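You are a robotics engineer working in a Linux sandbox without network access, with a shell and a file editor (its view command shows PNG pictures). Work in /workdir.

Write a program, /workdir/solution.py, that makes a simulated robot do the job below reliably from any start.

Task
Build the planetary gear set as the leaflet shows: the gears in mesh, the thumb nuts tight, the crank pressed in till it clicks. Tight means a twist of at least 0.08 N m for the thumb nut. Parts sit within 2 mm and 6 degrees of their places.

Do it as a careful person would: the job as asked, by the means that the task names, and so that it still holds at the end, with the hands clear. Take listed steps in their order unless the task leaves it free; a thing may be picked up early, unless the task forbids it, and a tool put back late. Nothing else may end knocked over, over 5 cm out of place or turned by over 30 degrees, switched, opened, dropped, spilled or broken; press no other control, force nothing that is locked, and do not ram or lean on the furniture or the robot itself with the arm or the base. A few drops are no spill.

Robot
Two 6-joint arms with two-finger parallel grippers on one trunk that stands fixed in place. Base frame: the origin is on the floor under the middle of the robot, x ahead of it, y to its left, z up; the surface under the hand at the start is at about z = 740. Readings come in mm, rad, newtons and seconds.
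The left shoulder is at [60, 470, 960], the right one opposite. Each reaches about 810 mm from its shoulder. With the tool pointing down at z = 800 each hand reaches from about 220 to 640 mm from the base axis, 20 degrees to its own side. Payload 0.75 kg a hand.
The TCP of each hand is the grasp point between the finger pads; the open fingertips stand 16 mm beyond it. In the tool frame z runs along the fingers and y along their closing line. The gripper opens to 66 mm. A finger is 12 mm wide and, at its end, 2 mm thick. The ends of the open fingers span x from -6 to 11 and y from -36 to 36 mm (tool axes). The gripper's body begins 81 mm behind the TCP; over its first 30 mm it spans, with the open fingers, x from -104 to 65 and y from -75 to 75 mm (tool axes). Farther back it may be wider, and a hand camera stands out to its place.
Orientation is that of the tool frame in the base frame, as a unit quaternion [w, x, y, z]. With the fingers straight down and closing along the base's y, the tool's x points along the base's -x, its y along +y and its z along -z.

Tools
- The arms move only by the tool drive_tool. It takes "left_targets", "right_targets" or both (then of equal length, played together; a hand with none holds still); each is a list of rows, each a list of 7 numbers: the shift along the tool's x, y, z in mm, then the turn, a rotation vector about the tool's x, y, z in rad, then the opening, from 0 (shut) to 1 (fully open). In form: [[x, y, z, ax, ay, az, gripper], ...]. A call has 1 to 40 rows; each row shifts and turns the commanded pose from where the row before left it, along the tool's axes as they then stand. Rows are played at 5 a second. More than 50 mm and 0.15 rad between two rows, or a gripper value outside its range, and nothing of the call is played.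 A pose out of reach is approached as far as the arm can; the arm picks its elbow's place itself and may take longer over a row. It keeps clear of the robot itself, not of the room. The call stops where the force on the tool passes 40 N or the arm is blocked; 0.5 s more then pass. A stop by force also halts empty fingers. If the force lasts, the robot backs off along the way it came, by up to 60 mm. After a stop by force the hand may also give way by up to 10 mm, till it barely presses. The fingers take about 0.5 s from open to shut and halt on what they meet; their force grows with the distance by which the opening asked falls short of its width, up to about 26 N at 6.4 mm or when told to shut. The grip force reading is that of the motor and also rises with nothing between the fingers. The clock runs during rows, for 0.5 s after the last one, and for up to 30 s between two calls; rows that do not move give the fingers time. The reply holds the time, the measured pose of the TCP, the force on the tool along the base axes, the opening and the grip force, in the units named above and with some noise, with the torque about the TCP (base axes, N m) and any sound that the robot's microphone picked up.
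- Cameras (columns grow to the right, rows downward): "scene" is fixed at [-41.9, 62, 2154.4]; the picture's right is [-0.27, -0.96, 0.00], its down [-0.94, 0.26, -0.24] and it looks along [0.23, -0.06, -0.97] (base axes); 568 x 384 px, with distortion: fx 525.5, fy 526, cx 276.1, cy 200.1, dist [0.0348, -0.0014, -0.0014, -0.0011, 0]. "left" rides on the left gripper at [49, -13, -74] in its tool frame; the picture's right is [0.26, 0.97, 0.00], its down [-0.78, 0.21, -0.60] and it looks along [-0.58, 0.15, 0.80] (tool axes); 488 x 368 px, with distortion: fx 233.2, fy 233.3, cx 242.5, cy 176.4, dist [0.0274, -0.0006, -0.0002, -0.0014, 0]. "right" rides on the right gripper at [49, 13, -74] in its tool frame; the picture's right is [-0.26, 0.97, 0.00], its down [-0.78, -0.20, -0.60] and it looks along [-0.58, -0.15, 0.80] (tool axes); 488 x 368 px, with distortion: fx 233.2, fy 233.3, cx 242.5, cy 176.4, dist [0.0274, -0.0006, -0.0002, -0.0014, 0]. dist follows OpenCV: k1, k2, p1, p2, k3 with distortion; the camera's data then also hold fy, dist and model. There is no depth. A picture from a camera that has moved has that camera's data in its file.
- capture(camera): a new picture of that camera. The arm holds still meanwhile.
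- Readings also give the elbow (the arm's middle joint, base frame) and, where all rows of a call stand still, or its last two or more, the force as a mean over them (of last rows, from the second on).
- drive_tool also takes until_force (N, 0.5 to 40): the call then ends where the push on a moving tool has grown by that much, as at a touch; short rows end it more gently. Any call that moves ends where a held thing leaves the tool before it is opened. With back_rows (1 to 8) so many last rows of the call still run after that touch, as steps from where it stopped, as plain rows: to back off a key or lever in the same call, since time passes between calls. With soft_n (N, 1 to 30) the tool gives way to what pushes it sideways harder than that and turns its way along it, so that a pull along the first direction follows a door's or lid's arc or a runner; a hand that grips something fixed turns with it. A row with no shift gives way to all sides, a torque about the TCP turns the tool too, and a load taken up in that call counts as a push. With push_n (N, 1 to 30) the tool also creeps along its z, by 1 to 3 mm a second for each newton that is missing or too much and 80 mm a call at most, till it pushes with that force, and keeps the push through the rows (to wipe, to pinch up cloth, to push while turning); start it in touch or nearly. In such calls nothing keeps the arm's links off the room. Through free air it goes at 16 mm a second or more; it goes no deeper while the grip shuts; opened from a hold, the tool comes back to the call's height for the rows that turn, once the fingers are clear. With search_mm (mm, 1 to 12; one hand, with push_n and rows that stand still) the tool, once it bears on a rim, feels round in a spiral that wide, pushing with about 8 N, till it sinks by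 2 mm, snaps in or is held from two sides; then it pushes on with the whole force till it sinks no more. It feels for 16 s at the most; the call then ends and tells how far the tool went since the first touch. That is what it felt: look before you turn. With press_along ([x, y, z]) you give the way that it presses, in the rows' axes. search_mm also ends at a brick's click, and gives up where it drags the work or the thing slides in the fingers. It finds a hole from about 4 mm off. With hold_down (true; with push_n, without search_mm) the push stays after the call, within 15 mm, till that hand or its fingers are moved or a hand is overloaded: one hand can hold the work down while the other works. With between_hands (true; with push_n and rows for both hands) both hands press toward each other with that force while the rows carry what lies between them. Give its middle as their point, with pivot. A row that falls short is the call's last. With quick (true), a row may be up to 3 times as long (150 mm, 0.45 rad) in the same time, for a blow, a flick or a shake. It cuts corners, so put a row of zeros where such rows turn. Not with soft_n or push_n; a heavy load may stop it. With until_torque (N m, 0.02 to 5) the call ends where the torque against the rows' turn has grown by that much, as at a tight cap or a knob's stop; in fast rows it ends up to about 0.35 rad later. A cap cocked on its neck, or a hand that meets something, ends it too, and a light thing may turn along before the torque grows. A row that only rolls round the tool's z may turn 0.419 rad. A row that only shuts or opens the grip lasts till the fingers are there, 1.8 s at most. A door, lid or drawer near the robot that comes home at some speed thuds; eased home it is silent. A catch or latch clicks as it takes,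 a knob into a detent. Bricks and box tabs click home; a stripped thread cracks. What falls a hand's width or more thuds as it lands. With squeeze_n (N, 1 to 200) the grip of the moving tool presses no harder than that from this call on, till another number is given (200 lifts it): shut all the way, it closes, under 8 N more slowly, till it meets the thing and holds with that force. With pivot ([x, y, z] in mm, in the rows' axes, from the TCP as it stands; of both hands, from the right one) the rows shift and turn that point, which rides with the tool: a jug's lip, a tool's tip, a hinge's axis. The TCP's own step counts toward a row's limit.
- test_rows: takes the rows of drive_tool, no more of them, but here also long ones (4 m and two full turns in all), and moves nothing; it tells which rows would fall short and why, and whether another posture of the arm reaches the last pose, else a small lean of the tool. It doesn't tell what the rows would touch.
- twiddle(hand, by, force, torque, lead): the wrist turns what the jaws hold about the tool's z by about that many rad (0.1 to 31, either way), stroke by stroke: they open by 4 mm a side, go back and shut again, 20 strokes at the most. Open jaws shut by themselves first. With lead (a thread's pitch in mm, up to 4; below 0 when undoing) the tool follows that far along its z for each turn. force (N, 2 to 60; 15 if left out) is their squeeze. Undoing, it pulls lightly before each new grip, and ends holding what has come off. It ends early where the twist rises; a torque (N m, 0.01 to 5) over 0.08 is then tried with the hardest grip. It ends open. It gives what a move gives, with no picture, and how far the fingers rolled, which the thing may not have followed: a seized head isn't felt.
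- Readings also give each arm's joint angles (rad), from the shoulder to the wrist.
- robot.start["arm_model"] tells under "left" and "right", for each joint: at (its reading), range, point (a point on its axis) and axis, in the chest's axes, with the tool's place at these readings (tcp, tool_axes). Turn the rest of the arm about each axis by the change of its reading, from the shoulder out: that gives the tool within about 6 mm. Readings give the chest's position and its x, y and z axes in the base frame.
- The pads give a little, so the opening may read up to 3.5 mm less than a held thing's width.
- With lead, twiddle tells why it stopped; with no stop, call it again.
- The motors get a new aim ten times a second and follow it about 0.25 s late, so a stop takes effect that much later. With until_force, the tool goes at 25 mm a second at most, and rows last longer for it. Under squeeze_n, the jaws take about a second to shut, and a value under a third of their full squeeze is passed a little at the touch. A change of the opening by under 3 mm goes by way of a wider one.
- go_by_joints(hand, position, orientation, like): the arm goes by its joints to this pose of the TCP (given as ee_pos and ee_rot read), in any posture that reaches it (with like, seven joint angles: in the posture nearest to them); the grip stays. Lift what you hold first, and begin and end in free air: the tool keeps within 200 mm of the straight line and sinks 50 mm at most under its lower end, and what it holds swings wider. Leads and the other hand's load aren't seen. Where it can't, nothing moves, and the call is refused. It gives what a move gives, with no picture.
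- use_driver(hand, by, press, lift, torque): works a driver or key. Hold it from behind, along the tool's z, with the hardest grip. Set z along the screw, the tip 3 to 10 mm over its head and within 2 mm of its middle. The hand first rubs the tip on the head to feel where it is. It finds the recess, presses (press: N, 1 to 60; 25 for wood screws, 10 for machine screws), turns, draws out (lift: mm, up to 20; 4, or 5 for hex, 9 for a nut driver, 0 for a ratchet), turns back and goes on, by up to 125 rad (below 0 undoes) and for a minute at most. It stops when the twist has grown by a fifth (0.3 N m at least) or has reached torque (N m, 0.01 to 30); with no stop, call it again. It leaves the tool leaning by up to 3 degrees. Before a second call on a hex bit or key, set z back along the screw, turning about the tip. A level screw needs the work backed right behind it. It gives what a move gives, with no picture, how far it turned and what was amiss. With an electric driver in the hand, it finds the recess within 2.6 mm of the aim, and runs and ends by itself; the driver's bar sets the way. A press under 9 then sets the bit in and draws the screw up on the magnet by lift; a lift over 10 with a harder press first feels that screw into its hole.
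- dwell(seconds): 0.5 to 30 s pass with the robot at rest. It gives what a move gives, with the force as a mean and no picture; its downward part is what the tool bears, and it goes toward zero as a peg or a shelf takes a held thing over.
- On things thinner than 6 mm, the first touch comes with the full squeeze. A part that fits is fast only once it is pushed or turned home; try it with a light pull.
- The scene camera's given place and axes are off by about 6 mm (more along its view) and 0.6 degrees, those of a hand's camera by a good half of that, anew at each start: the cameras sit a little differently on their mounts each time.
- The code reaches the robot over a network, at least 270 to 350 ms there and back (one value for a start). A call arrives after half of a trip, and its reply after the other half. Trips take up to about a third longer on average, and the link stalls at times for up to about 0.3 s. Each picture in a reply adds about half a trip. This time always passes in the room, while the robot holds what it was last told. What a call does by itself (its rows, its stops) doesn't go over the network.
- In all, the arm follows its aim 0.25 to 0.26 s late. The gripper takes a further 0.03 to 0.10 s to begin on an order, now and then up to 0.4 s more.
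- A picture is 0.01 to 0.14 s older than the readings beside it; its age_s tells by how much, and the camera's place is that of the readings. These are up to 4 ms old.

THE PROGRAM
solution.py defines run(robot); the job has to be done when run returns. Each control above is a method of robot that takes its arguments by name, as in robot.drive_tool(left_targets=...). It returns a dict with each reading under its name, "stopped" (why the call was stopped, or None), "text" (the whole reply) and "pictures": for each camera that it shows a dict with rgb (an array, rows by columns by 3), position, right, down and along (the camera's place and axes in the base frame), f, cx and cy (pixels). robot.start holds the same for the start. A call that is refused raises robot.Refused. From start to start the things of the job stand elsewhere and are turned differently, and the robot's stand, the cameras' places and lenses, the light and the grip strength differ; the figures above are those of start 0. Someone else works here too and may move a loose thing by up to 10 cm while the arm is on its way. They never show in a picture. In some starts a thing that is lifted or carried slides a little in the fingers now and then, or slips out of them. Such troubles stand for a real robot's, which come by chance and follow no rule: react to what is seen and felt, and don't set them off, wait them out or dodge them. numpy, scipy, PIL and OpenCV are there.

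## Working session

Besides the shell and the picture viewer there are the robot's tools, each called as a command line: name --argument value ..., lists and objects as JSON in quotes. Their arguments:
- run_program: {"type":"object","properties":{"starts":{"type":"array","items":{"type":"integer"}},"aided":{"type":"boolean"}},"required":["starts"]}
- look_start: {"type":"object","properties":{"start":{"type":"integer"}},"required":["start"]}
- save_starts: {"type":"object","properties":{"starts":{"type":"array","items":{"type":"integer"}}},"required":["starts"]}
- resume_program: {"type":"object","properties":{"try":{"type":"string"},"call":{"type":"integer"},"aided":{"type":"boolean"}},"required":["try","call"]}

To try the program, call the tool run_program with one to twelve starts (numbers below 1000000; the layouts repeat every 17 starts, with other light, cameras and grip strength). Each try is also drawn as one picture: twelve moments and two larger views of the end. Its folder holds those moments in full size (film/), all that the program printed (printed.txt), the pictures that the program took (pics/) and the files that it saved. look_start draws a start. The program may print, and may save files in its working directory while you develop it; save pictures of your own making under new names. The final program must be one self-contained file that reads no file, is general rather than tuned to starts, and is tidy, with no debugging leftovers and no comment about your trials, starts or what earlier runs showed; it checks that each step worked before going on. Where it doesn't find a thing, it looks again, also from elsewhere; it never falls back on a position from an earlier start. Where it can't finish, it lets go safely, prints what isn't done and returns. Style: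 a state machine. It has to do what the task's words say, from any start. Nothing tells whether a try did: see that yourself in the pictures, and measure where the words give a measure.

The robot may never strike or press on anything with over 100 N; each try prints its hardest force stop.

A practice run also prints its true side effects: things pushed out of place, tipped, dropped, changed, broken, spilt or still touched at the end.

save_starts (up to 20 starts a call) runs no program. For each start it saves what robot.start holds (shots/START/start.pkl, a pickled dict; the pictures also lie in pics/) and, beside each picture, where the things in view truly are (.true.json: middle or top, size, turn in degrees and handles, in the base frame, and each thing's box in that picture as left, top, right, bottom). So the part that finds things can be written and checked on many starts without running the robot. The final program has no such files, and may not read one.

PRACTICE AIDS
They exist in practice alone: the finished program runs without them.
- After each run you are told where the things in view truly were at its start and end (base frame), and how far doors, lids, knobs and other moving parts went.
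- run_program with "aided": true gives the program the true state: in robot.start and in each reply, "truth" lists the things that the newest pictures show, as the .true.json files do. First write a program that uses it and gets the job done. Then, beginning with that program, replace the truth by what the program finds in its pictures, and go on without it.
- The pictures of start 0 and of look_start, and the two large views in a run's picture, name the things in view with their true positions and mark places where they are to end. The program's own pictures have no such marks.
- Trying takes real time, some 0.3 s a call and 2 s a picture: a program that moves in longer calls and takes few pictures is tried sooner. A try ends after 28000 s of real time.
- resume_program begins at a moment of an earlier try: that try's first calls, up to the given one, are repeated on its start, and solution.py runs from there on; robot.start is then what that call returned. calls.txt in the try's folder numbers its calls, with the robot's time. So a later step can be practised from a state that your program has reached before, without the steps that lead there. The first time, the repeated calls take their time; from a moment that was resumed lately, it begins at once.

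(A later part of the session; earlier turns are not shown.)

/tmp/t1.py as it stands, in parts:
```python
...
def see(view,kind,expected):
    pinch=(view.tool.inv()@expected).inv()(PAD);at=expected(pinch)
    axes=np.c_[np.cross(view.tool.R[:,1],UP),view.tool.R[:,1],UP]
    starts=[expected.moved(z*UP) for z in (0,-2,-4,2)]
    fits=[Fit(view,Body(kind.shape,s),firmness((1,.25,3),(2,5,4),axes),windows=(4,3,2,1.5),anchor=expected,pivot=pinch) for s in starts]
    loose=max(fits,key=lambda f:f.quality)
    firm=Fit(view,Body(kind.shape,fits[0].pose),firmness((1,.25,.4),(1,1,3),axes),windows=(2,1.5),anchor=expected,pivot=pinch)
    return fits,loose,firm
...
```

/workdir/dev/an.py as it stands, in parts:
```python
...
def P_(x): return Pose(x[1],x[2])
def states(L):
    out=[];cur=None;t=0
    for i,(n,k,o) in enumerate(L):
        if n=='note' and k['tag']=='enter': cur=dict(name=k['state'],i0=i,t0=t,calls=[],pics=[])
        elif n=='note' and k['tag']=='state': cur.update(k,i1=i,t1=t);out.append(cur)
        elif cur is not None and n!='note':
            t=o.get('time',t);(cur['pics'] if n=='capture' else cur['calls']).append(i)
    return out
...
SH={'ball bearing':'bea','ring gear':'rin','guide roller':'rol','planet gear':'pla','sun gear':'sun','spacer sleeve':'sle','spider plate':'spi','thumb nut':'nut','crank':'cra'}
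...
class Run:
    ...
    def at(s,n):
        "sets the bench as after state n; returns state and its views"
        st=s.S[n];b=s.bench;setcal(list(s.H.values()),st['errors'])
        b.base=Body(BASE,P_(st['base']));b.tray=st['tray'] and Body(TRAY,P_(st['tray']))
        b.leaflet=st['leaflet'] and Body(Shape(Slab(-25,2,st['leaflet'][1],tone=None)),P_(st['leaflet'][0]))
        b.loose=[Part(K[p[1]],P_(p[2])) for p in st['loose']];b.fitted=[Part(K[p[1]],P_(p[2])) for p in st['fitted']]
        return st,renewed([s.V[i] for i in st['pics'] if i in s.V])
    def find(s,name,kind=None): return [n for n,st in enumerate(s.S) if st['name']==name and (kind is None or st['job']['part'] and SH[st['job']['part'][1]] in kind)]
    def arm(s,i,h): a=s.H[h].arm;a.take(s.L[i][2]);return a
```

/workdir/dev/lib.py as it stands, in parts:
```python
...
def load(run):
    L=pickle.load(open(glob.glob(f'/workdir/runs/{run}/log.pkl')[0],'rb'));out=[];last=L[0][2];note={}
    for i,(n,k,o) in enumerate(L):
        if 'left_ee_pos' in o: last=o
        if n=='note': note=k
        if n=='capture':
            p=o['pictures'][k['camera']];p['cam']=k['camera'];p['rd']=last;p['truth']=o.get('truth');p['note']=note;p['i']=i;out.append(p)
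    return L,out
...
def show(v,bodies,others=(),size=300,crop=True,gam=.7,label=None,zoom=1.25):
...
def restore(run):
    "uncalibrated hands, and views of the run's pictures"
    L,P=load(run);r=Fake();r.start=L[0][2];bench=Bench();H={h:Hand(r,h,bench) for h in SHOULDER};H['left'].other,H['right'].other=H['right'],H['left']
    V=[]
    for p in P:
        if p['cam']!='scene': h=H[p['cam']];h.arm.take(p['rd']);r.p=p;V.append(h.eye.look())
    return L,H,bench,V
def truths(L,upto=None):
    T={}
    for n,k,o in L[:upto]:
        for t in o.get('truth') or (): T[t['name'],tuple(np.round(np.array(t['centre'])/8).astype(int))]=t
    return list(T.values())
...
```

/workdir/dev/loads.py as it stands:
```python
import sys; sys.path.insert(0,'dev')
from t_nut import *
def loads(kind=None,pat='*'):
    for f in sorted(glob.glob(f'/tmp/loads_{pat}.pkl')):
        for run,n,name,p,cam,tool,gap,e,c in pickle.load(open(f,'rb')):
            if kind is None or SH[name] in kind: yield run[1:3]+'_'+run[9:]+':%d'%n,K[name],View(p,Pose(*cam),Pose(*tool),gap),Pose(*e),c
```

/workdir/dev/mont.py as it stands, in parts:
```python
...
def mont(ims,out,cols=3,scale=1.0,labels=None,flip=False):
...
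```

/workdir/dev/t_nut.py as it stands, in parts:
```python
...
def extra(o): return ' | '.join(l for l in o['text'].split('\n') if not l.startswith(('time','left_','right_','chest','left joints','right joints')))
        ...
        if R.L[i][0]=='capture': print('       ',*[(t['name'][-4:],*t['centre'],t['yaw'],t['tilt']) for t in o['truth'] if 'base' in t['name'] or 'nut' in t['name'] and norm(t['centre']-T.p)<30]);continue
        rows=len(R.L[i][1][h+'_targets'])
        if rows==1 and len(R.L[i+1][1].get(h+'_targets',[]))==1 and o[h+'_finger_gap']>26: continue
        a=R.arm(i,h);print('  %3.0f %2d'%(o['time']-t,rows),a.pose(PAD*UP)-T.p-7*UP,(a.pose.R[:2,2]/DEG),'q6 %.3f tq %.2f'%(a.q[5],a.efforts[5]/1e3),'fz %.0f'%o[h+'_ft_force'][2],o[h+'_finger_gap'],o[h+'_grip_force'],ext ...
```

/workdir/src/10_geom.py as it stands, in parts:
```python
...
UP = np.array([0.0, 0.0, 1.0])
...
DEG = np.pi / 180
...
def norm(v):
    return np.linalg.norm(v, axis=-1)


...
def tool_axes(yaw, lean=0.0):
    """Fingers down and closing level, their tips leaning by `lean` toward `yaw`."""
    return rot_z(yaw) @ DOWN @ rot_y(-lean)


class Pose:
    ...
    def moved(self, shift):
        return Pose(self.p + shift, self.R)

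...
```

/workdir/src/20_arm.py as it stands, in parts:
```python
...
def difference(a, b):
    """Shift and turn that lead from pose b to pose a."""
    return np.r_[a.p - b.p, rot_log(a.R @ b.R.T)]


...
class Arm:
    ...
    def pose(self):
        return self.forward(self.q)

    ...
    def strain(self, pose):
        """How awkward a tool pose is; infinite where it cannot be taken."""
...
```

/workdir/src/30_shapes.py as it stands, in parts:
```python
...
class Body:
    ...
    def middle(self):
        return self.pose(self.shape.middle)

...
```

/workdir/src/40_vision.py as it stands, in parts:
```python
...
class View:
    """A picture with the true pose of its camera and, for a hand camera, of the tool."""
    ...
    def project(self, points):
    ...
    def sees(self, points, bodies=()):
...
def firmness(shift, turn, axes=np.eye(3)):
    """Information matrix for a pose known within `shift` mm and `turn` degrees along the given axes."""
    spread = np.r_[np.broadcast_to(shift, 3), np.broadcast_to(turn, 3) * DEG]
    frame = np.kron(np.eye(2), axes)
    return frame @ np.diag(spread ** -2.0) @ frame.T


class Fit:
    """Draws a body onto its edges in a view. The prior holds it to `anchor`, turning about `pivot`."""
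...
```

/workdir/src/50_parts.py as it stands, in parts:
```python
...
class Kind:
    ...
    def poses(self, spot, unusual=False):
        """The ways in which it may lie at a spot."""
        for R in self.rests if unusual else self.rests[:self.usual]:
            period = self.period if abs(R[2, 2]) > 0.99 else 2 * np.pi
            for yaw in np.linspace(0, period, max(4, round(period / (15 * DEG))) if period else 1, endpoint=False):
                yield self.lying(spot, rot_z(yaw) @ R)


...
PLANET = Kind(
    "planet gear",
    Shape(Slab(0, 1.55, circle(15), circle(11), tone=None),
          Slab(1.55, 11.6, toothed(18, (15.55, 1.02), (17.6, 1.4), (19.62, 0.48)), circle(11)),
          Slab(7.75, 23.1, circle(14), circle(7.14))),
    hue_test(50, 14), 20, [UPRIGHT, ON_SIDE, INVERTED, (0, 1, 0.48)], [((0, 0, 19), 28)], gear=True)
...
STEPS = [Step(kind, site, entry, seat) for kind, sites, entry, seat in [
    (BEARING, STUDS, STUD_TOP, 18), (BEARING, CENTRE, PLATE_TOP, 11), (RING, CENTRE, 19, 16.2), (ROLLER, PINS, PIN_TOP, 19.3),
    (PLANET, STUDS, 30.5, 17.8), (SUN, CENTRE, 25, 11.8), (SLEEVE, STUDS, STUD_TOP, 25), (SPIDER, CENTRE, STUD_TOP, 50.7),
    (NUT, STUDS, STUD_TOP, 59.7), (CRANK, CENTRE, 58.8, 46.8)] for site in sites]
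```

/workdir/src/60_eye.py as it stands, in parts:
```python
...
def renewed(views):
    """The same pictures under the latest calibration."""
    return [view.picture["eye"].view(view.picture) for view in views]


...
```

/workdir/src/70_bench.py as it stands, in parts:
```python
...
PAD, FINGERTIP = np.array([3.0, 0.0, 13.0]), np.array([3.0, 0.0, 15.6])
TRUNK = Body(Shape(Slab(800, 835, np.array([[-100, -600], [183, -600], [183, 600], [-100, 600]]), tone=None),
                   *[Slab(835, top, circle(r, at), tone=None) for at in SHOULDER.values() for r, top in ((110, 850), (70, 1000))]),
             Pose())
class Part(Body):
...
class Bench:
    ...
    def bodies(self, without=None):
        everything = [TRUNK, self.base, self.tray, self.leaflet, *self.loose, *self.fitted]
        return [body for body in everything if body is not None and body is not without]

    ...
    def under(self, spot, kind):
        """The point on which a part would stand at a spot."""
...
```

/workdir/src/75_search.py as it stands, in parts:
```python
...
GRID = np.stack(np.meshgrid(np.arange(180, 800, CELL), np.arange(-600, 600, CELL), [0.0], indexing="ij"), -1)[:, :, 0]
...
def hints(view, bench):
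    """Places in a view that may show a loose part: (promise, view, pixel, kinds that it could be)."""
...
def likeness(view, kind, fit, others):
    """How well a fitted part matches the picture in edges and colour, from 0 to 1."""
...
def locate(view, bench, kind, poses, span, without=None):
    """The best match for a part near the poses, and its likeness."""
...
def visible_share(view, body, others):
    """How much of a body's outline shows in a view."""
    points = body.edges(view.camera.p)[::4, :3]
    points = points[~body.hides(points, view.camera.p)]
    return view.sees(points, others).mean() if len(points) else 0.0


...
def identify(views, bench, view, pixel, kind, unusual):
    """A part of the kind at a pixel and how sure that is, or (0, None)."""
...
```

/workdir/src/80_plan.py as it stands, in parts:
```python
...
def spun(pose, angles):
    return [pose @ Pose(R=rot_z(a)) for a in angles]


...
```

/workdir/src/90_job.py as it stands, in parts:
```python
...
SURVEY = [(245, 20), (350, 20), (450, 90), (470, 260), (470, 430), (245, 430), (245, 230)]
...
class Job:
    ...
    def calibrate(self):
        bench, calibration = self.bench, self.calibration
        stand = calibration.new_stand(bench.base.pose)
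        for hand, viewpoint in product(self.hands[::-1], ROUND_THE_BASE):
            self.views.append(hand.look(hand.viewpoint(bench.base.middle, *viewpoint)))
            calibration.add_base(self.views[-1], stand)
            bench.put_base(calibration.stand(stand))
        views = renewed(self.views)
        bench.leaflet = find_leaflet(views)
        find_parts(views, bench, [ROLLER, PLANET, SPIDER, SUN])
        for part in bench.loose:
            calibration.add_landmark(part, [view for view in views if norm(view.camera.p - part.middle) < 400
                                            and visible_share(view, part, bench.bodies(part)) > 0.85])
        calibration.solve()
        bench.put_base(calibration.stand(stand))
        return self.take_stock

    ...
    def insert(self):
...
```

```bash
cd /workdir && cat > /tmp/t2.py <<'E'
exec(open('/tmp/t1.py').read().split('from collections')[0])
ims=[]
for name,k,v,e,c in loads('rin'):
    fits,loose,firm=see(v,k,e)
    ims.append(show(v,[Body(k.shape,firm.pose)],crop=False,size=400,label='%s %.2f %.2f s%d'%(name,loose.quality,firm.quality,firm.support)))
    print(name,c[0]-e(k.shape.middle),c[0]-firm.pose(k.shape.middle),c[1],difference(firm.pose,e)[3:]/DEG)
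mont(ims,'v/a.png',4)
D=pickle.load(open('/tmp/D.pkl','rb'))
for x in D['sun gear']: print(x)
E
OMP_NUM_THREADS=1 python /tmp/t2.py
```

```text
11_17:42 [-0.4  1.5  0.2] [-0.8  0.2 -0. ] 0 [-0.2  0.1  0.1]
11_19:60 [-0.6 -0.3 -0.6] [-0.3  0.2 -1.7] 0 [-0.5  1.2 -0. ]
11_20:40 [ 1.7 -0.  -0.8] [ 2.9  0.6  2.4] 1 [-2.6 -3.6  0.9]
11_22:42 [-0.1 -0.6 -0.1] [-0.3 -0.7 -0.4] 0 [-0.6  0.3  0.1]
11_23:42 [ 0.3  0.9 -0.4] [-0.5  0.   0. ] 1 [-0.2 -0.3 -0. ]
11_24:42 [-0.7 -0.9  0. ] [-0.8 -0.5 -0.3] 0 [ 0.6 -0.1  0.1]
11_26:42 [-1.2  0.5  0.7] [-1.7 -0.2 -0.1] 0 [ 0.8  0.8  0.3]
11_27:48 [-0.2  0.7  0.3] [-0.   0.6 -0.2] 0 [ 0.9  0.   0. ]
('11_19:116', [array([-0.6,  0.6, -2.3]), array([-0.1,  0.7, -0.8]), array([ 0.6,  0.9, -2. ])], np.float64(0.6180355024418167), np.float64(0.6136673971765652), 0, 10.27042343730853, np.float64(0.9094324339066121))
('11_20:96', [array([ 1.1, -1.2,  0.1]), array([ 0.6, -0.7, -0.6]), array([ 0.4, -0.7, -0.1])], np.float64(0.7610302366728002), np.float64(0.7602343328885788), 1, 0.3351288769500774, np.float64(0.9664539561331241))
('11_22:98', [array([-0.2, -0.8, -3.4]), array([-0. , -0.7,  0.2]), array([ 0.2, -0.6, -3.3])], np.float64(0.6266106202415574), np.float64(0.38378176032534933), 1, 24.860435163584068, np.float64(0.5543132611521223))
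('11_23:98', [array([ 0.1, -0.2,  0.3]), array([ 0.1,  0. ,  0.2]), array([ 0.1,  0. ,  0.3])], np.float64(0.7378325213339002), np.float64(0.7332530961896352), 0, 0.5630142684882802, np.float64(0.5668307988838499))
('11_24:98', [array([ 1.1, -0.2, -1.2]), array([ 1.5,  0.4, -1.5]), array([ 1.4,  0.4, -1.3])], np.float64(0.7606204451144895), np.float64(0.7465641115497677), 1, 0.02954618646264307, np.float64(1.0973199081512783))
('11_26:98', [array([-0.1, -0.5, -0.9]), array([-0. , -0.5, -0.5]), array([ 0.2, -0.5, -0.8])], np.float64(0.6681614425221868), np.float64(0.6571592306176137), 1, 14.100685844115828, np.float64(0.6281564147679704))
('11_27:104', [array([ 0.8, -0. ,  0.2]), array([-0.3,  0.1, -0.2]), array([-0.6,  0. ,  0.2])], np.float64(0.5252758773913176), np.float64(0.5446202380284817), 0, 0.21115848937092507, np.float64(0.7089722710087066))
```

View /workdir/v/a.png

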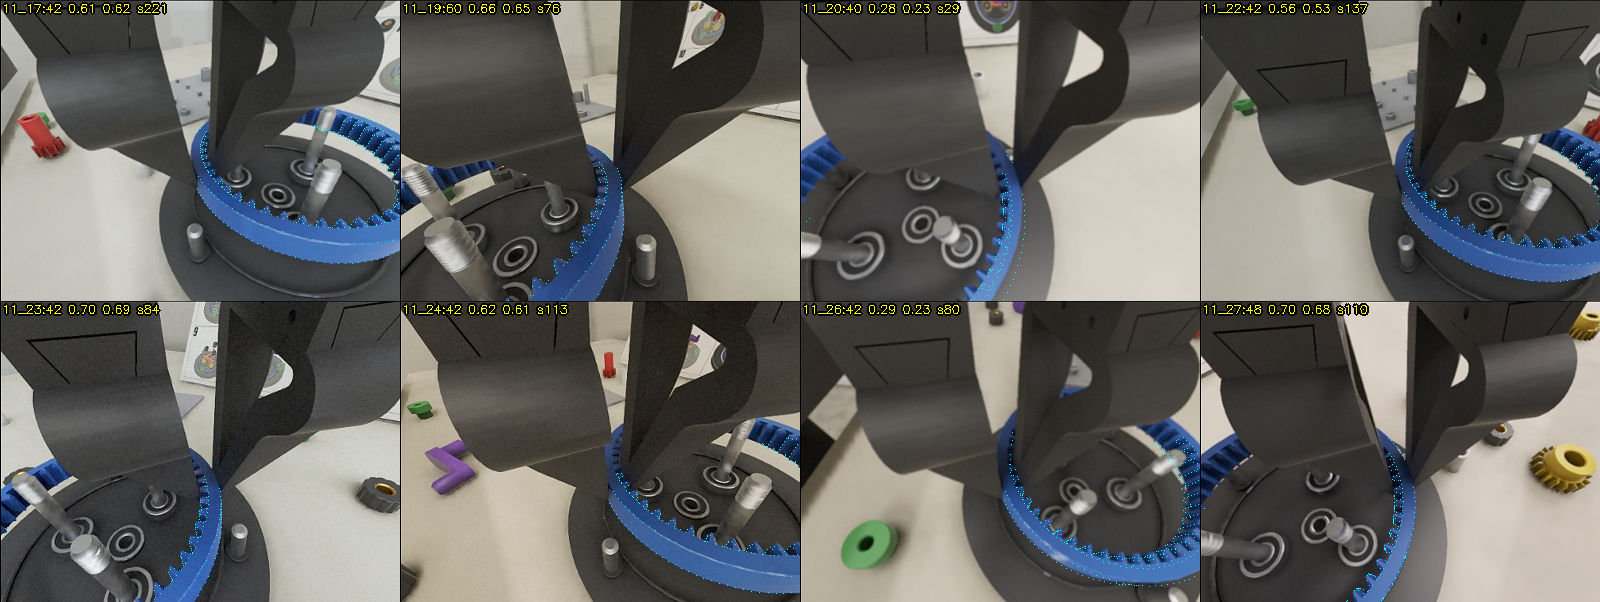

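```bash
cd /workdir && OMP_NUM_THREADS=1 N=200 python dev/t_nut.py 012_start19:0 | cut -c1-150 | head -70
```

```text
012_start19:0 6 left hold [  0.    0.   20.9] [ 0.4 -0.5]
    0  1 [-0.7 -0.1 12.9] [ 0.6 -0.5] q6 -2.752 tq -0.05 fz 2 22.8 32.5 
    2  4 [-0.8  1.3  7.7] [ 0.5 -0.3] q6 -2.754 tq 0.05 fz 7 22.8 33.0 
    4 14 [-1.   0.5  5.7] [ 0.6 -0.5] q6 2.735 tq 0.10 fz 3 23.1 11.1 
    4 17 [-3.   1.9 -0.2] [ 0.2 -0. ] q6 -2.738 tq -0.10 fz 1 32.2 0.1 
        ('base', 396.0, 43.0, 775.0, -76.0, 0)
    3  1 [-0.7  0.6  6.6] [ 0.1 -0.1] q6 -2.742 tq -0.02 fz 1 32.2 0.0 
    2  5 [-0.3 -0.2  6.3] [ 0.3 -0.3] q6 -2.742 tq -0.04 fz 5 23.4 9.8 
    6 14 [-0.   0.4  5.1] [ 0.2 -0.1] q6 2.737 tq 0.11 fz 1 23.4 9.1 
    5 17 [-1.1  0.3  3.4] [ 0.  -0.1] q6 -2.738 tq -0.13 fz 1 32.2 0.0 
        ('base', 396.0, 43.0, 775.0, -75.0, 0)
    2  1 [-0.6  0.8  5.5] [-0.3  0. ] q6 -2.740 tq 0.09 fz 0 32.2 0.1 
    2  5 [-0.3  0.3  5.7] [-0.2 -0.1] q6 -2.740 tq 0.01 fz 6 23.1 8.2 
    4 14 [-0.   0.4  4.5] [-0.3  0.2] q6 2.746 tq 0.12 fz 4 22.8 9.0 
    4 17 [-1.8  1.5  1.5] [-0.6  0.4] q6 -2.737 tq -0.08 fz 1 31.8 0.0 
        ('base', 396.0, 44.0, 775.0, -75.0, 0)
    2  1 [-0.3 -0.4  6.2] [-0.1 -0.1] q6 -2.742 tq 0.04 fz -5 31.8 0.0 
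    2  5 [-0.4  0.4  6.7] [-0.4  0. ] q6 -2.742 tq 0.00 fz 3 23.4 8.4 
    6 14 [-0.3  1.5  4.2] [-0.4  0.3] q6 2.735 tq 0.14 fz 3 23.4 9.2 
    4 17 [-0.6  0.7  1.6] [-0.4  0.2] q6 -2.744 tq -0.10 fz 0 31.5 0.0 
        ('base', 396.0, 44.0, 775.0, -75.0, 0)
    5  1 [-0.3  0.1  5.2] [-0.1 -0.2] q6 -2.746 tq -0.06 fz -4 31.5 0.1 
    2  5 [ 0.  -0.6  5.8] [ 0.  -0.4] q6 -2.746 tq -0.03 fz 2 22.8 9.1 
    5 14 [ 1.2  0.6  3.8] [-0.1 -0.2] q6 2.735 tq 0.09 fz 3 22.8 8.4 
    4 17 [ 0.   1.3  1.9] [-0.3 -0. ] q6 -2.737 tq -0.06 fz 1 31.8 0.1 
        ('base', 396.0, 44.0, 775.0, -75.0, 0)
    2  1 [ 0.7  0.1  3.4] [-0.1 -0.3] q6 -2.744 tq 0.10 fz -4 31.8 0.1 
    2  5 [ 0.2 -0.9  3.1] [-0.  -0.5] q6 -2.745 tq 0.10 fz 5 23.1 9.5 
    4 14 [ 1.5  0.4  1.9] [ 0.1 -0.3] q6 2.737 tq 0.10 fz 1 22.8 8.6 
    4 17 [-0.5  1.5 -0.3] [-0.5  0.2] q6 -2.737 tq -0.11 fz 1 31.8 0.1 
        ('base', 396.0, 44.0, 775.0, -75.0, 0)
    2  1 [ 0.4 -0.   2.9] [-0.3 -0.1] q6 -2.742 tq 0.05 fz -5 31.8 0.0 
    2  5 [ 0.6 -0.1  3.8] [-0.3 -0.1] q6 -2.742 tq 0.04 fz 4 23.4 9.0 
    4 14 [ 1.   1.2  1.5] [-0.3  0.1] q6 2.735 tq 0.19 fz 3 23.1 10.2 
    4 17 [ 0.2  1.1 -0.9] [-0.5  0.2] q6 -2.733 tq -0.08 fz 1 31.8 0.1 
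        ('base', 397.0, 44.0, 775.0, -75.0, 0)
    4  1 [ 0.5 -0.2  0.3] [-0.1 -0.3] q6 -2.733 tq 0.03 fz 0 31.8 0.1 
    2  5 [ 0.7 -0.7  0.2] [ 0.  -0.4] q6 -2.733 tq -0.00 fz 4 23.1 8.3 
    3 14 [-7.6  0.5  0.1] [-1.3  0.7] q6 -0.525 tq -0.08 fz 2 0.0 25.7 stopped in row 7 (left hand): the held thing left the tool; the commanded pose 
        ('base', 405.0, 42.0, 775.0, -80.0, 0)
    2  1 [-7.5  0.4 -0. ] [-1.2  0.7] q6 -0.527 tq 0.09 fz 4 0.0 25.9 
    1  1 [-7.5  0.5  0.1] [-1.2  0.7] q6 -0.524 tq 0.05 fz 2 0.0 25.8 
    1  1 [-7.4  0.4  0. ] [-1.2  0.6] q6 -0.524 tq 0.06 fz 3 0.0 26.2 
    1  1 [-7.4  0.4 -0. ] [-1.2  0.6] q6 -0.524 tq 0.04 fz 3 0.0 25.8 
```

```bash
cd /workdir && cat > /tmp/t3.py <<'E'
import sys; sys.path.insert(0,'dev')
from t_nut import *
for d in sorted(glob.glob('runs/01[01]*')):
    run=d[5:];L,P=load(run);S=states(L);o=[]
    for n,s in enumerate(S):
        if s['name']=='look_around':
            old=P_(S[n-1]['job']['part'][2]).p;nm=s['job']['part'][1]
            prev=[P_(p[2]).p for p in S[n-1]['loose']]
            new=[P_(p[2]).p for p in s['loose'] if all(norm(P_(p[2]).p-q)>1 for q in prev)]
            o.append('LOOK#%d t%d %s %s->%s'%(n,s['t0'],SH[nm],old.round(),[x.round() for x in new]))
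        for i in s['calls']:
            t=L[i][2]['text']
            if 'heard' in t: o.append('%s#%d:%s'%(s['name'],n,[l for l in t.split('\n') if 'heard' in l][0][:40]))
    print(run,*o)
E
OMP_NUM_THREADS=1 python /tmp/t3.py; ls runs/011_start19; cat > /tmp/t4.py <<'E'
import sys; sys.path.insert(0,'dev')
from t_nut import *
for run in sys.argv[1:]:
  R=Run(run)
  for n in R.find('insert','cra')+R.find('press'):
    st,_=R.at(n);hold=P_(st['hold']);T=P_(st['job']['target']);h=st['job']['hand'];print(run,n,st['name'])
    for i in st['calls']:
        o=R.L[i][2]
        if h+'_targets' not in R.L[i][1]: continue
        a=R.arm(i,h);r=len(R.L[i][1][h+'_targets'])
        print('  ',r,(a.pose@hold).p-T.p if st['name']=='insert' else a.pose(FINGERTIP)-T([0,0,42]),o[h+'_ft_force'],extra(o)[:60])
E
OMP_NUM_THREADS=1 python /tmp/t4.py 011_start19 011_start23 011_start26| head -70
```

```text
010_start0
010_start10
010_start2 LOOK#58 t426 rin [623. -97. 740.]->[array([629., -35., 740.])]
010_start5 LOOK#72 t506 pla [ 292.  208.  740.]->[array([ 225.,  248.,  740.]), array([ 324.,  381.,  740.])]
010_start7
010_start9
011_start17
011_start19 press#204:heard: snap
011_start20
011_start22 LOOK#128 t839 spi [ 570. -307.  740.]->[array([ 632., -252.,  740.])]
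011_start23 LOOK#120 t700 sle [ 351.  377.  740.]->[array([ 323.,  457.,  740.])]
011_start24
011_start26
011_start27 LOOK#126 t699 sle [ 566.  152.  740.]->[array([ 642.,  205.,  740.])]
calls.txt
film
film.png
log.pkl
pics
printed.txt
solution.py
011_start19 202 insert
   7 [  1.    1.4  13. ] [-0.5, 0.7, 2.0] 
   1 [  0.5   0.3  12.5] [7.1, -3.5, -2.0] 
   1 [-0.   0.1 12.5] [-5.8, 4.2, 1.8] 
   1 [  0.3   0.6  13.3] [-11.5, 7.7, 2.2] 
   1 [  2.    0.   13.1] [9.1, -3.9, -2.1] 
   1 [  1.5   0.1  13.2] [-8.6, 5.7, 1.2] 
   1 [  0.8   0.3  14.4] [10.4, -5.5, -3.9] 
   1 [  0.8   0.5  13.9] [-5.5, 2.6, 2.4] 
   1 [  0.5   0.1  12.7] [-3.3, 1.9, 1.7] 
   4 [ 1.9 -0.1  6.2] [0.7, 0.1, 2.4] 
   5 [ 1.8 -0.6  2.8] [-3.1, 3.6, 7.7] 
   14 [ 1.  -0.8  2.6] [8.5, -2.5, 7.6] 
   14 [ 1.8 -1.5  2.7] [6.2, -1.9, 6.6] 
011_start19 204 press
   21 [ 0.5 -0.3 46.9] [5.2, -6.1, -2.3] 
   7 [ 0.7 -0.3 14.2] [1.8, -2.5, 3.0] 
   1 [-0.4 -0.5 12.7] [-1.6, 2.8, 0.5] 
   1 [-0.5 -0.5 12. ] [4.6, -5.7, -0.8] 
   1 [ 0.3 -0.2 13.9] [9.5, -12.6, -2.6] 
   7 [ 1.  -0.9  2.5] [1.4, -1.0, 6.0] 
   1 [ 1.  -0.9  2.5] [-0.7, 0.4, 2.2] 
   1 [ 1.1 -1.   2.4] [1.7, -2.1, 5.5] 
   1 [ 1.3 -1.   1.8] [1.1, 0.4, 9.4] heard: snap
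   1 [ 1.4 -0.9  2. ] [5.8, -8.0, 15.0] 
   1 [ 1.6 -1.1  1.9] [3.0, -4.8, 16.8] 
   1 [ 1.8 -1.2  1.8] [6.1, -7.9, 20.8] 
   1 [ 2.  -1.5  1.9] [6.7, -8.5, 25.6] 
   1 [ 2.1 -1.6  1.8] [4.3, -5.0, 27.0] 
   4 [ 2.1 -1.7  2.4] [0.8, -0.8, 0.7] 
```

```bash
cd /workdir && cat > /tmp/t5.py <<'E'
import sys; sys.path.insert(0,'dev')
from t_nut import *
from collections import defaultdict
np.set_printoptions(precision=2)
D=defaultdict(list)
for d in sorted(glob.glob('runs/011*')):
    R=Run(d[5:])
    for n in R.find('inspect'):
        st,V=R.at(n);b=R.bench;part=b.fitted[-1];step=STEPS[len(b.fitted)-1];v=V[0]
        for p,s in zip(b.fitted,STEPS): p.pose=Pose(b.base.pose(s.site+s.seat*UP),p.pose.R)
        others=b.bodies(part);k=part.kind
        turns=np.arange(-1,2)*k.period/3 if 0<k.period<1 else [0]
        F=[]
        for z in (0,4,8,12,-4,-8):
            fits=[Fit(v,Body(k.shape,p.moved(z*UP)),firmness((.4,.4,2),(.7,.7,5)),others,(3,2,1.5)) for p in spun(part.pose,turns)]
            f=max(fits,key=lambda f:f.quality);F.append((likeness(v,k,f,others),f.pose.p[2]-part.pose.p[2]))
        D[k.name].append((d[-2:]+':%d'%n,np.array(F)))
for k,L in D.items():
    F=np.array([x[1] for x in L]);print(k,len(L),'q0',np.percentile(F[:,0,0],[0,10,50]),'dz',np.percentile(F[:,0,1],[0,50,100]))
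    wrong=np.where(np.abs(F[:,:,1])>2.5,F[:,:,0],0).max(1);print('    wrong',np.percentile(wrong,[50,90,100]),'margin',np.sort(F[:,0,0]-wrong)[:4],[L[i][0] for i in np.argsort(F[:,0,0]-wrong)[:3]])
E
OMP_NUM_THREADS=1 python /tmp/t5.py
```

```text
Traceback (most recent call last):
  File "/tmp/t5.py", line 9, in <module>
    st,V=R.at(n);b=R.bench;part=b.fitted[-1];step=STEPS[len(b.fitted)-1];v=V[0]
                                                                           ~^^^
IndexError: list index out of range
```

```bash
cd /workdir && sed -i 's/;v=V\[0\]$/\n        if not V: continue\n        v=V[0]/' /tmp/t5.py && OMP_NUM_THREADS=1 python /tmp/t5.py
```

```text
ball bearing 32 q0 [ 0.98  0.98  1.  ] dz [-0.54 -0.03  0.75]
    wrong [ 0.99  1.    1.  ] margin [-0.01 -0.   -0.   -0.  ] ['24:21', '24:13', '19:39']
ring gear 8 q0 [ 0.31  0.52  0.69] dz [-1.3  -0.63  2.31]
    wrong [ 0.54  0.63  0.64] margin [-0.03  0.    0.05  0.14] ['20:43', '22:45', '19:63']
guide roller 24 q0 [ 0.41  0.8   0.91] dz [-0.72 -0.02  4.78]
    wrong [ 0.7   0.97  0.98] margin [-0.38 -0.04 -0.03 -0.02] ['20:51', '23:53', '17:61']
planet gear 23 q0 [ 0.73  0.78  0.83] dz [-0.96  0.33  1.78]
    wrong [ 0.44  0.72  0.84] margin [-0.    0.01  0.05  0.17] ['26:77', '27:99', '26:93']
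sun gear 7 q0 [ 0.23  0.46  0.67] dz [-0.18  0.35  0.67]
    wrong [ 0.48  0.57  0.59] margin [-0.16  0.13  0.18  0.18] ['22:101', '27:107', '19:119']
spacer sleeve 21 q0 [ 0.35  0.64  0.79] dz [-1.49 -0.24  1.98]
    wrong [ 0.51  0.81  0.84] margin [-0.02 -0.01 -0.01  0.01] ['22:125', '23:128', '27:134']
spider plate 7 q0 [ 0.2   0.53  0.88] dz [-0.05  0.33  0.75]
    wrong [ 0.37  0.42  0.48] margin [-0.27  0.41  0.46  0.5 ] ['22:136', '20:131', '26:133']
thumb nut 16 q0 [ 0.    0.    0.24] dz [-1.9  0.4  5.9]
    wrong [ 0.66  0.83  0.86] margin [-0.6  -0.57 -0.56 -0.55] ['19:175', '24:142', '20:161']
crank 3 q0 [ 0.05  0.11  0.33] dz [ 0.57  5.85  6.39]
    wrong [ 0.34  0.54  0.59] margin [-0.01 -0.01  0.  ] ['22:178', '27:202', '19:205']
```

```bash
cd /workdir && cat > /tmp/t6.py <<'E'
import sys; sys.path.insert(0,'dev')
from t_nut import *
from collections import defaultdict
np.set_printoptions(precision=2)
D=defaultdict(list);G=defaultdict(list);A=defaultdict(list)
for d in sorted(glob.glob('runs/011*')):
    R=Run(d[5:])
    for n in R.find('grasp'):
        s=R.S[n];G[s['job']['part'][1]].append(R.L[s['calls'][-1]][2][s['job']['hand']+'_finger_gap']);A[s['job']['part'][1]].append(s['job']['seen'][0])
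    for n in R.find('inspect','rin pla sun'):
        st,V=R.at(n);b=R.bench;part=b.fitted[-1];step=STEPS[len(b.fitted)-1]
        if not V: continue
        v=V[0]
        for p,s in zip(b.fitted,STEPS): p.pose=Pose(b.base.pose(s.site+s.seat*UP),p.pose.R)
        others=b.bodies();k=part.kind
        f=Fit(v,Body(k.guide,part.pose),firmness((.6,.6,.5),(.7,.7,5)),others,(3,2,1.5))
        D[k.name].append(f.quality)
for k in G: print(k,np.percentile(G[k],[0,50,100]),'approach score',np.sort(A[k])[:4])
for k in D: print(k,np.sort(D[k])[:8])
E
OMP_NUM_THREADS=1 python /tmp/t6.py
```

```text
ball bearing [ 20.1  20.5  21.1] approach score [ 0.82  0.85  0.86  0.87]
ring gear [ 8.3  8.6  8.8] approach score [ 0.63  0.67  0.68  0.7 ]
guide roller [ 25.1  25.5  26. ] approach score [ 0.63  0.64  0.72  0.75]
planet gear [ 26.2  26.5  27. ] approach score [ 0.73  0.74  0.76  0.76]
thumb nut [ 22.   22.6  23. ] approach score [ 0.76  0.77  0.79  0.8 ]
sun gear [ 16.3  16.6  16.8] approach score [ 0.75  0.78  0.79  0.81]
spacer sleeve [ 11.    11.55  11.9 ] approach score [ 0.7   0.76  0.81  0.81]
spider plate [ 55.6  55.8  55.9] approach score [ 0.85  0.9   0.91  0.95]
crank [ 12.2  12.4  12.6] approach score [ 0.69  0.73  0.74  0.74]
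ring gear [ 0.82  0.82  0.85  0.89  0.92  0.93  0.93  0.97]
planet gear [ 0.79  0.84  0.84  0.85  0.86  0.86  0.86  0.87]
sun gear [ 0.2   0.83  0.83  0.84  0.88  0.88  0.91]
```

```bash
cd /workdir && cat dev/t_survey.py dev/t_replay.py; cat > /tmp/t7.py <<'E'
import sys; sys.path.insert(0,'dev')
from t_nut import *
R=Run('011_start17');n=R.find('take_stock')[0];st,_=R.at(n);b=R.bench
V=renewed([R.V[i] for s in R.S[:n] for i in s['pics']])
print([(SH[p.kind.name],p.middle.round()) for p in b.loose if norm(p.middle[:2]-[373,-341])<120])
c=np.array([373,-341,751.]);V=sorted([v for v in V if v.sees(c[None])[0]],key=lambda v:norm(v.camera.p-c))[:4];ims=[]
for v in V:
    sc,p=locate(v,b,PLANET,list(PLANET.poses(b.under(c,PLANET))),15);print(sc,p.pose.p,identify(V,b,v,v.project(c),PLANET,False)[0]);ims.append(show(v,[p],zoom=3))
mont(ims,'v/a.png',4)
E
OMP_NUM_THREADS=1 python /tmp/t7.py
```

```text
import sys; sys.path.insert(0,'dev')
from lib import *
from collections import Counter
ims=[]
for s in map(int,sys.argv[2:]):
    L,H,b,V=restore(f'009_start{s}');T=truths(L);t=[time.time()]
    C=Calibration([h.eye for h in H.values()]);k=C.new_stand(find_base(V[:12]));ok=[int(C.add_base(renewed([v])[0],k)) for v in V[12:]];t+=[time.time()]
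    b.base=Body(BASE,C.stand(k));V=renewed(V);b.leaflet=find_leaflet(V)
    find_parts(V,b,[ROLLER,PLANET,SPIDER,SUN]);t+=[time.time()]
    for p in b.loose: C.add_landmark(p,[v for v in V if norm(v.camera.p-p.middle)<400 and visible_share(v,p,b.bodies(p))>.85])
    C.solve();V=renewed(V);b.base.pose=C.stand(k);t+=[time.time()];b.loose=[]
    b.tray=find_tray(V,b);find_parts(V,b);t+=[time.time()]
    print(s,sum(ok),np.diff(t).round(),{k.name:b.missing(k) for k in KINDS if b.missing(k)},round(min(p.score for p in b.loose),2),end=' ')
    for tr in T:
        if 'sleeve' in tr['name'] and min(norm(p.middle-tr['centre']) for p in b.loose)>14:
            p=Part(SLEEVE,Pose(np.array(tr['centre'])-[0,0,13]+b.base.pose.p-T[0]['centre']+[0,0,35]))
            for v in sorted([v for v in V if v.sees(p.middle[None])[0]],key=lambda v:norm(v.camera.p-p.middle))[:4]:
                sc,q=locate(v,b,SLEEVE,[p.pose],6);ims.append(show(v,[q or p],size=160,zoom=2,label=f'{s} {sc:.2f} {norm(v.camera.p-p.middle):.0f}'))
    for h in H:
      out=[]
      for p in b.loose:
        if p.kind not in (BEARING,NUT): continue
        A=np.zeros((3,3));y=np.zeros(3);rays=[]
        for v in V:
            if v.picture['cam']==h and norm(v.camera.p-p.middle)<380 and visible_share(v,p,b.bodies(p))>.9:
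                sc,q=locate(v,b,p.kind,[p.pose],3,p)
                if sc>.6: u=unit(q.middle-v.camera.p);M=np.eye(3)-np.outer(u,u);A+=M;y+=M@q.middle;rays.append((M,q.middle))
        if len(rays)>=2 and np.linalg.eigvalsh(A)[0]>.15:
            x=np.linalg.solve(A,y);out.append('%s%.1f'%(p.kind.name[0],x[2]-b.under(x,p.kind)[2]-p.shape.middle[2]))
      print(h[0],' '.join(out),end='  ')
    print(flush=True)
mont(ims or [np.zeros((9,9,3),'u1')],sys.argv[1],8)
"recalibrates from a run's pictures and reports free base fits"
import sys; sys.path.insert(0,'dev')
from an import *
def recal(R):
    f=f'/tmp/cal{R.name}.npy'
    if not os.path.exists(f):
        r=Fake();r.start=R.L[0][2];j=Job(r);E={h.side:h.eye for h in j.hands}
        mine=lambda n:[E[v.picture['cam']].view(dict(v.picture,eye=E[v.picture['cam']])) for v in R.at(n)[1]]
        j.views=mine(0);rest=mine(1);j.bench.base=Body(BASE,find_base(j.views));look=Hand.look;Hand.look=lambda s,*a:renewed([rest.pop(0)])[0];j.calibrate();Hand.look=look
        for n in R.find('slide_base'):
            V=mine(n);st=j.calibration.new_stand(R.bench.base.pose)
            for v in V: j.calibration.add_base(renewed([v])[0],st)
        np.save(f,j.calibration.errors)
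    return np.load(f)
if __name__=='__main__':
  for run in sys.argv[1:]:
    R=Run(run);err=recal(R);O=[]
    for n,st in enumerate(R.S):
        if st['name'] not in('sight','inspect') or len(st['fitted'])>11: continue
        st,V=R.at(n);b=R.bench;setcal(list(R.H.values()),err);v=renewed(V)[0]
        if not O: base=Pose([*b.base.pose.p[:2],TABLE],rot_z(heading(b.base.pose.R[:,0])))
        loc=[Pose(s.site+s.seat*UP) for s in STEPS];guides=[Body(p.kind.guide,l) for p,l in zip(b.fitted,loc) if p.kind is not RING or len(b.fitted)>7]
        others=[Body(p.shape,base@l) for p,l in zip(b.fitted,loc)]+([Body(K[st['job']['part'][1]].shape,v.tool@P_(st['hold']))] if st['name']=='sight' else [])
        f=Fit(v,Body(Assembly(BASE,guides),base),firmness(3,(1,1,3)),others,(8,6,4,3,2,1.5))
        g=Fit(v,Body(Assembly(BASE,guides),base),firmness((3,3,.5),(.15,.15,3)),others,(8,6,4,3,2,1.5));base=Pose([*g.pose.p[:2],TABLE],rot_z(heading(g.pose.R[:,0])))
        ax=rot_z(heading(v.tool.R[:,1])-np.pi/2)
        O.append([v.picture['cam']=='left',*f.pose.p-[0,0,740],*(rot_log(f.pose.R@base.R.T)@ax/DEG)[:2],heading(f.pose.R[:,0])/DEG,f.quality,*g.pose.p-[0,0,740],heading(g.pose.R[:,0])/DEG,g.quality])
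        if len(sys.argv)==2: print(n,st['name'][0],np.array(O[-1]))
    O=np.array(O);print(run,'mean',O.mean(0)[3:],'\n   sd',O.std(0)[1:])
[('spi', array([ 278., -329.,  744.]))]
0.7907921365153409 [ 381.2 -335.4  740. ] 0.0
0.7864467570469557 [ 380.9 -336.9  740. ] 0.675150577658558
```

View /workdir/v/a.png

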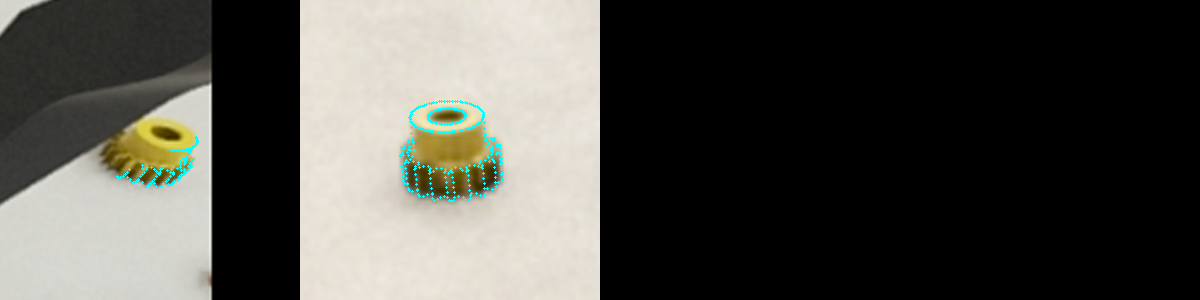

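```bash
cd /workdir && cat >> /tmp/t7.py <<'E'
VV=renewed([R.V[i] for s in R.S[:n] for i in s['pics']])
for v in V: print(v.project(c),v.camera.p,visible_share(v,Part(PLANET,p.pose),b.bodies()),[(round(h[0]),h[2].round()) for h in hints(v,b) if h[3]==[PLANET]])
print([(p.middle.round()) for p in b.loose if p.kind is PLANET])
cov=sum(v.sees((GRID+750*UP).reshape(-1,3),[TRUNK])&(norm((GRID+750*UP).reshape(-1,3)-v.camera.p)<400) for v in VV[:14]).reshape(GRID.shape[:2])
for row,x in zip(cov[:130:6,::5][::-1],GRID[:130:6,0,0][::-1]): print(int(x),''.join(map(str,row[::-1])))
allp=[]
for d in sorted(glob.glob('runs/011*'))+sorted(glob.glob('runs/009*')):
    L,_=load(d[5:]);allp+=[t['centre'] for t in truths(L,120)]
allp=np.array(allp);print(np.percentile(allp,[0,1,50,99,100],axis=0))
E
OMP_NUM_THREADS=1 python /tmp/t7.py
```

```text
[('spi', array([ 278., -329.,  744.]))]
0.7907921365153409 [ 381.2 -335.4  740. ] 0.0
0.7864467570469557 [ 380.9 -336.9  740. ] 0.675150577658558
[  16.6  225.3] [188.5  -0.1 982.1] 0.4189189189189189 [(-286, array([ 177.,  165.]))]
[ 272.   326.2] [ 491.2  115.3  933.1] 1.0 [(-323, array([ 188.,  256.])), (-414, array([ 430.,  266.]))]
[array([ 333., -103.,  751.]), array([ 620., -234.,  751.])]
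684 111111222222111122222111111121111111122221111122221111111100
660 111111222222111222221111111121111111122221111122211111111100
636 111111122222111222221111122232222211112211111122111111111000
612 111111112221111122221122223323333111112211111112111111111000
588 111111111221111112212222333323433222112111111111111111220000
564 011111111111111112322322333322444332210222211121112222220011
540 022221111111111111332333343333453333321123333333222222222111
516 122333333334543332344455555444565533223344333334333333221111
492 233333333455544433335565656666666454333334444543333333322111
468 223333334455444333344544556666654444443333444444333333222221
444 222233334434333332344333456665544333323444443234333332222211
420 222223222333233332344444434445543344533333342232222212222111
396 211111121121123333445433344444443334433333321101111111111000
372 111111111111112222233333334444443332222223211101111111110000
348 011111111100111223343233334455533221122334221000112222110001
324 011222111100112112333233334444433331343343332121222222211111
300 111222222211133332444444333224444444433233332222222222211111
276 111222222222223322233333333223333334432233322222222222111111
252 111112222222222322233333222222333322222223222222222221111111
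228 111111222221111112221122222222111222222221111222222111111111
204 111111111111111000111111110111111111111211111111110111111111
180 110000000100000000001000000000000111111000000111100000000111
[[ 217.  -475.   744. ]
 [ 225.  -426.1  744. ]
 [ 404.   100.   753. ]
 [ 678.2  443.   821.8]
 [ 704.   462.   824. ]]
```

```bash
cd /workdir && cat > /tmp/t8.py <<'E'
import sys; sys.path.insert(0,'dev')
from t_nut import *
L,H,b,V=restore('011_start17')
G=GRID[::3,::3]+750*UP;pts=G.reshape(-1,3)
want=(G[...,0]>212)&(G[...,0]<720)&(np.abs(G[...,1])<500)&(norm(G[...,:2])<760)
def cover(x,y,z,yaw):
    c=0
    for h in H.values():
        tool=Pose([x,h.sign*y,z],tool_axes(h.sign*yaw*DEG))
        if h.arm.strain(tool)==np.inf: return None
        v=View(L[0][2]['pictures'][h.side],tool@h.eye.mount,tool,66)
        m=v.sees(pts).reshape(G.shape[:2]).astype('u1');m=cv2.erode(m,np.ones((5,5)))&v.sees(pts,[TRUNK]).reshape(G.shape[:2])
        c=c+m*np.clip((450-norm(G-v.camera.p))/150,0,1)
    return c
C={k:cover(*k) for k in product([245,290,335,380,425,470,515,560],range(20,500,45),[905],[0])};C={k:v for k,v in C.items() if v is not None};K_=list(C)
cost=lambda c:np.exp(-2.5*c[want]).mean()
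rng=np.random.default_rng(0)
for N in 8,9:
  best=None
  for rep in range(4):
    S=[K_[i] for i in rng.integers(len(K_),size=N)]
    for it in range(4):
        for i in range(N):
            rest=sum(C[s] for j,s in enumerate(S) if j!=i);S[i]=min(K_,key=lambda k:cost(rest+C[k]))
    c=sum(C[s] for s in S)
    if best is None or cost(c)<best[0]: best=cost(c),sorted(S),c
  print(N,best[0],[s[:2] for s in best[1]],np.percentile(best[2][want],[0,1,5,25]))
c=sum(cover(x,y,905,0) for x,y in SURVEY);print(cost(c),np.percentile(c[want],[0,1,5,25]))
for row,x in zip(best[2][:46:2,::2][::-1],G[:46:2,0,0][::-1]): print(int(x),''.join(map(str,row[::-1].round().astype(int))))
E
OMP_NUM_THREADS=1 python /tmp/t8.py
```

```text
8 0.06857749677815253 [(245, 20), (245, 200), (245, 335), (290, 425), (335, 65), (425, 65), (470, 200), (560, 335)] [ 0.   0.   0.6  1. ]
9 0.04956623798110344 [(245, 20), (245, 155), (245, 290), (290, 335), (335, 65), (335, 425), (425, 65), (425, 335), (470, 200)] [ 0.   0.3  0.7  1. ]
0.15022546877441778 [ 0.   0.   0.   0.9]
708 00000000001111111110000111000111111111100000000000
684 00000000001111111110000010000011111111100000000000
660 00000011111111111111111111111111111111111110000000
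636 00000111111111111221111121111122111211111111000000
612 00000111111121111211111111111112111121111111000000
588 00000111221111111211111111111112111111122111000000
564 00011122221111112222222212222222211111122211110000
540 01111112222212112222222222222222211212222211111100
516 00111223322212221212233212332212122212223322111000
492 00111134433332221334433212344433122233334431111000
468 10011124433442222333433212334333222244334421110011
444 11122233444454432233344343443332234444444332221100
420 00112224344322322224433323334422223233443322211000
396 00012223322211322224222222222422223112223322210000
372 00002112122333122112332222233211121333221211200000
348 11111112233322122222223343322222221223332211111111
324 22221112122212133322222121222223331212221211122222
300 22221111122222222221111121111122222222221111122211
276 10222211233312132332212242212233221212332112222001
252 00022222122222333222232222232222333222221222220000
228 00001111112221122221111101111122211122211111100000
204 00000111100111101111000000000111001111001111000000
180 00000111100111101111000000000111001111001111000000
```

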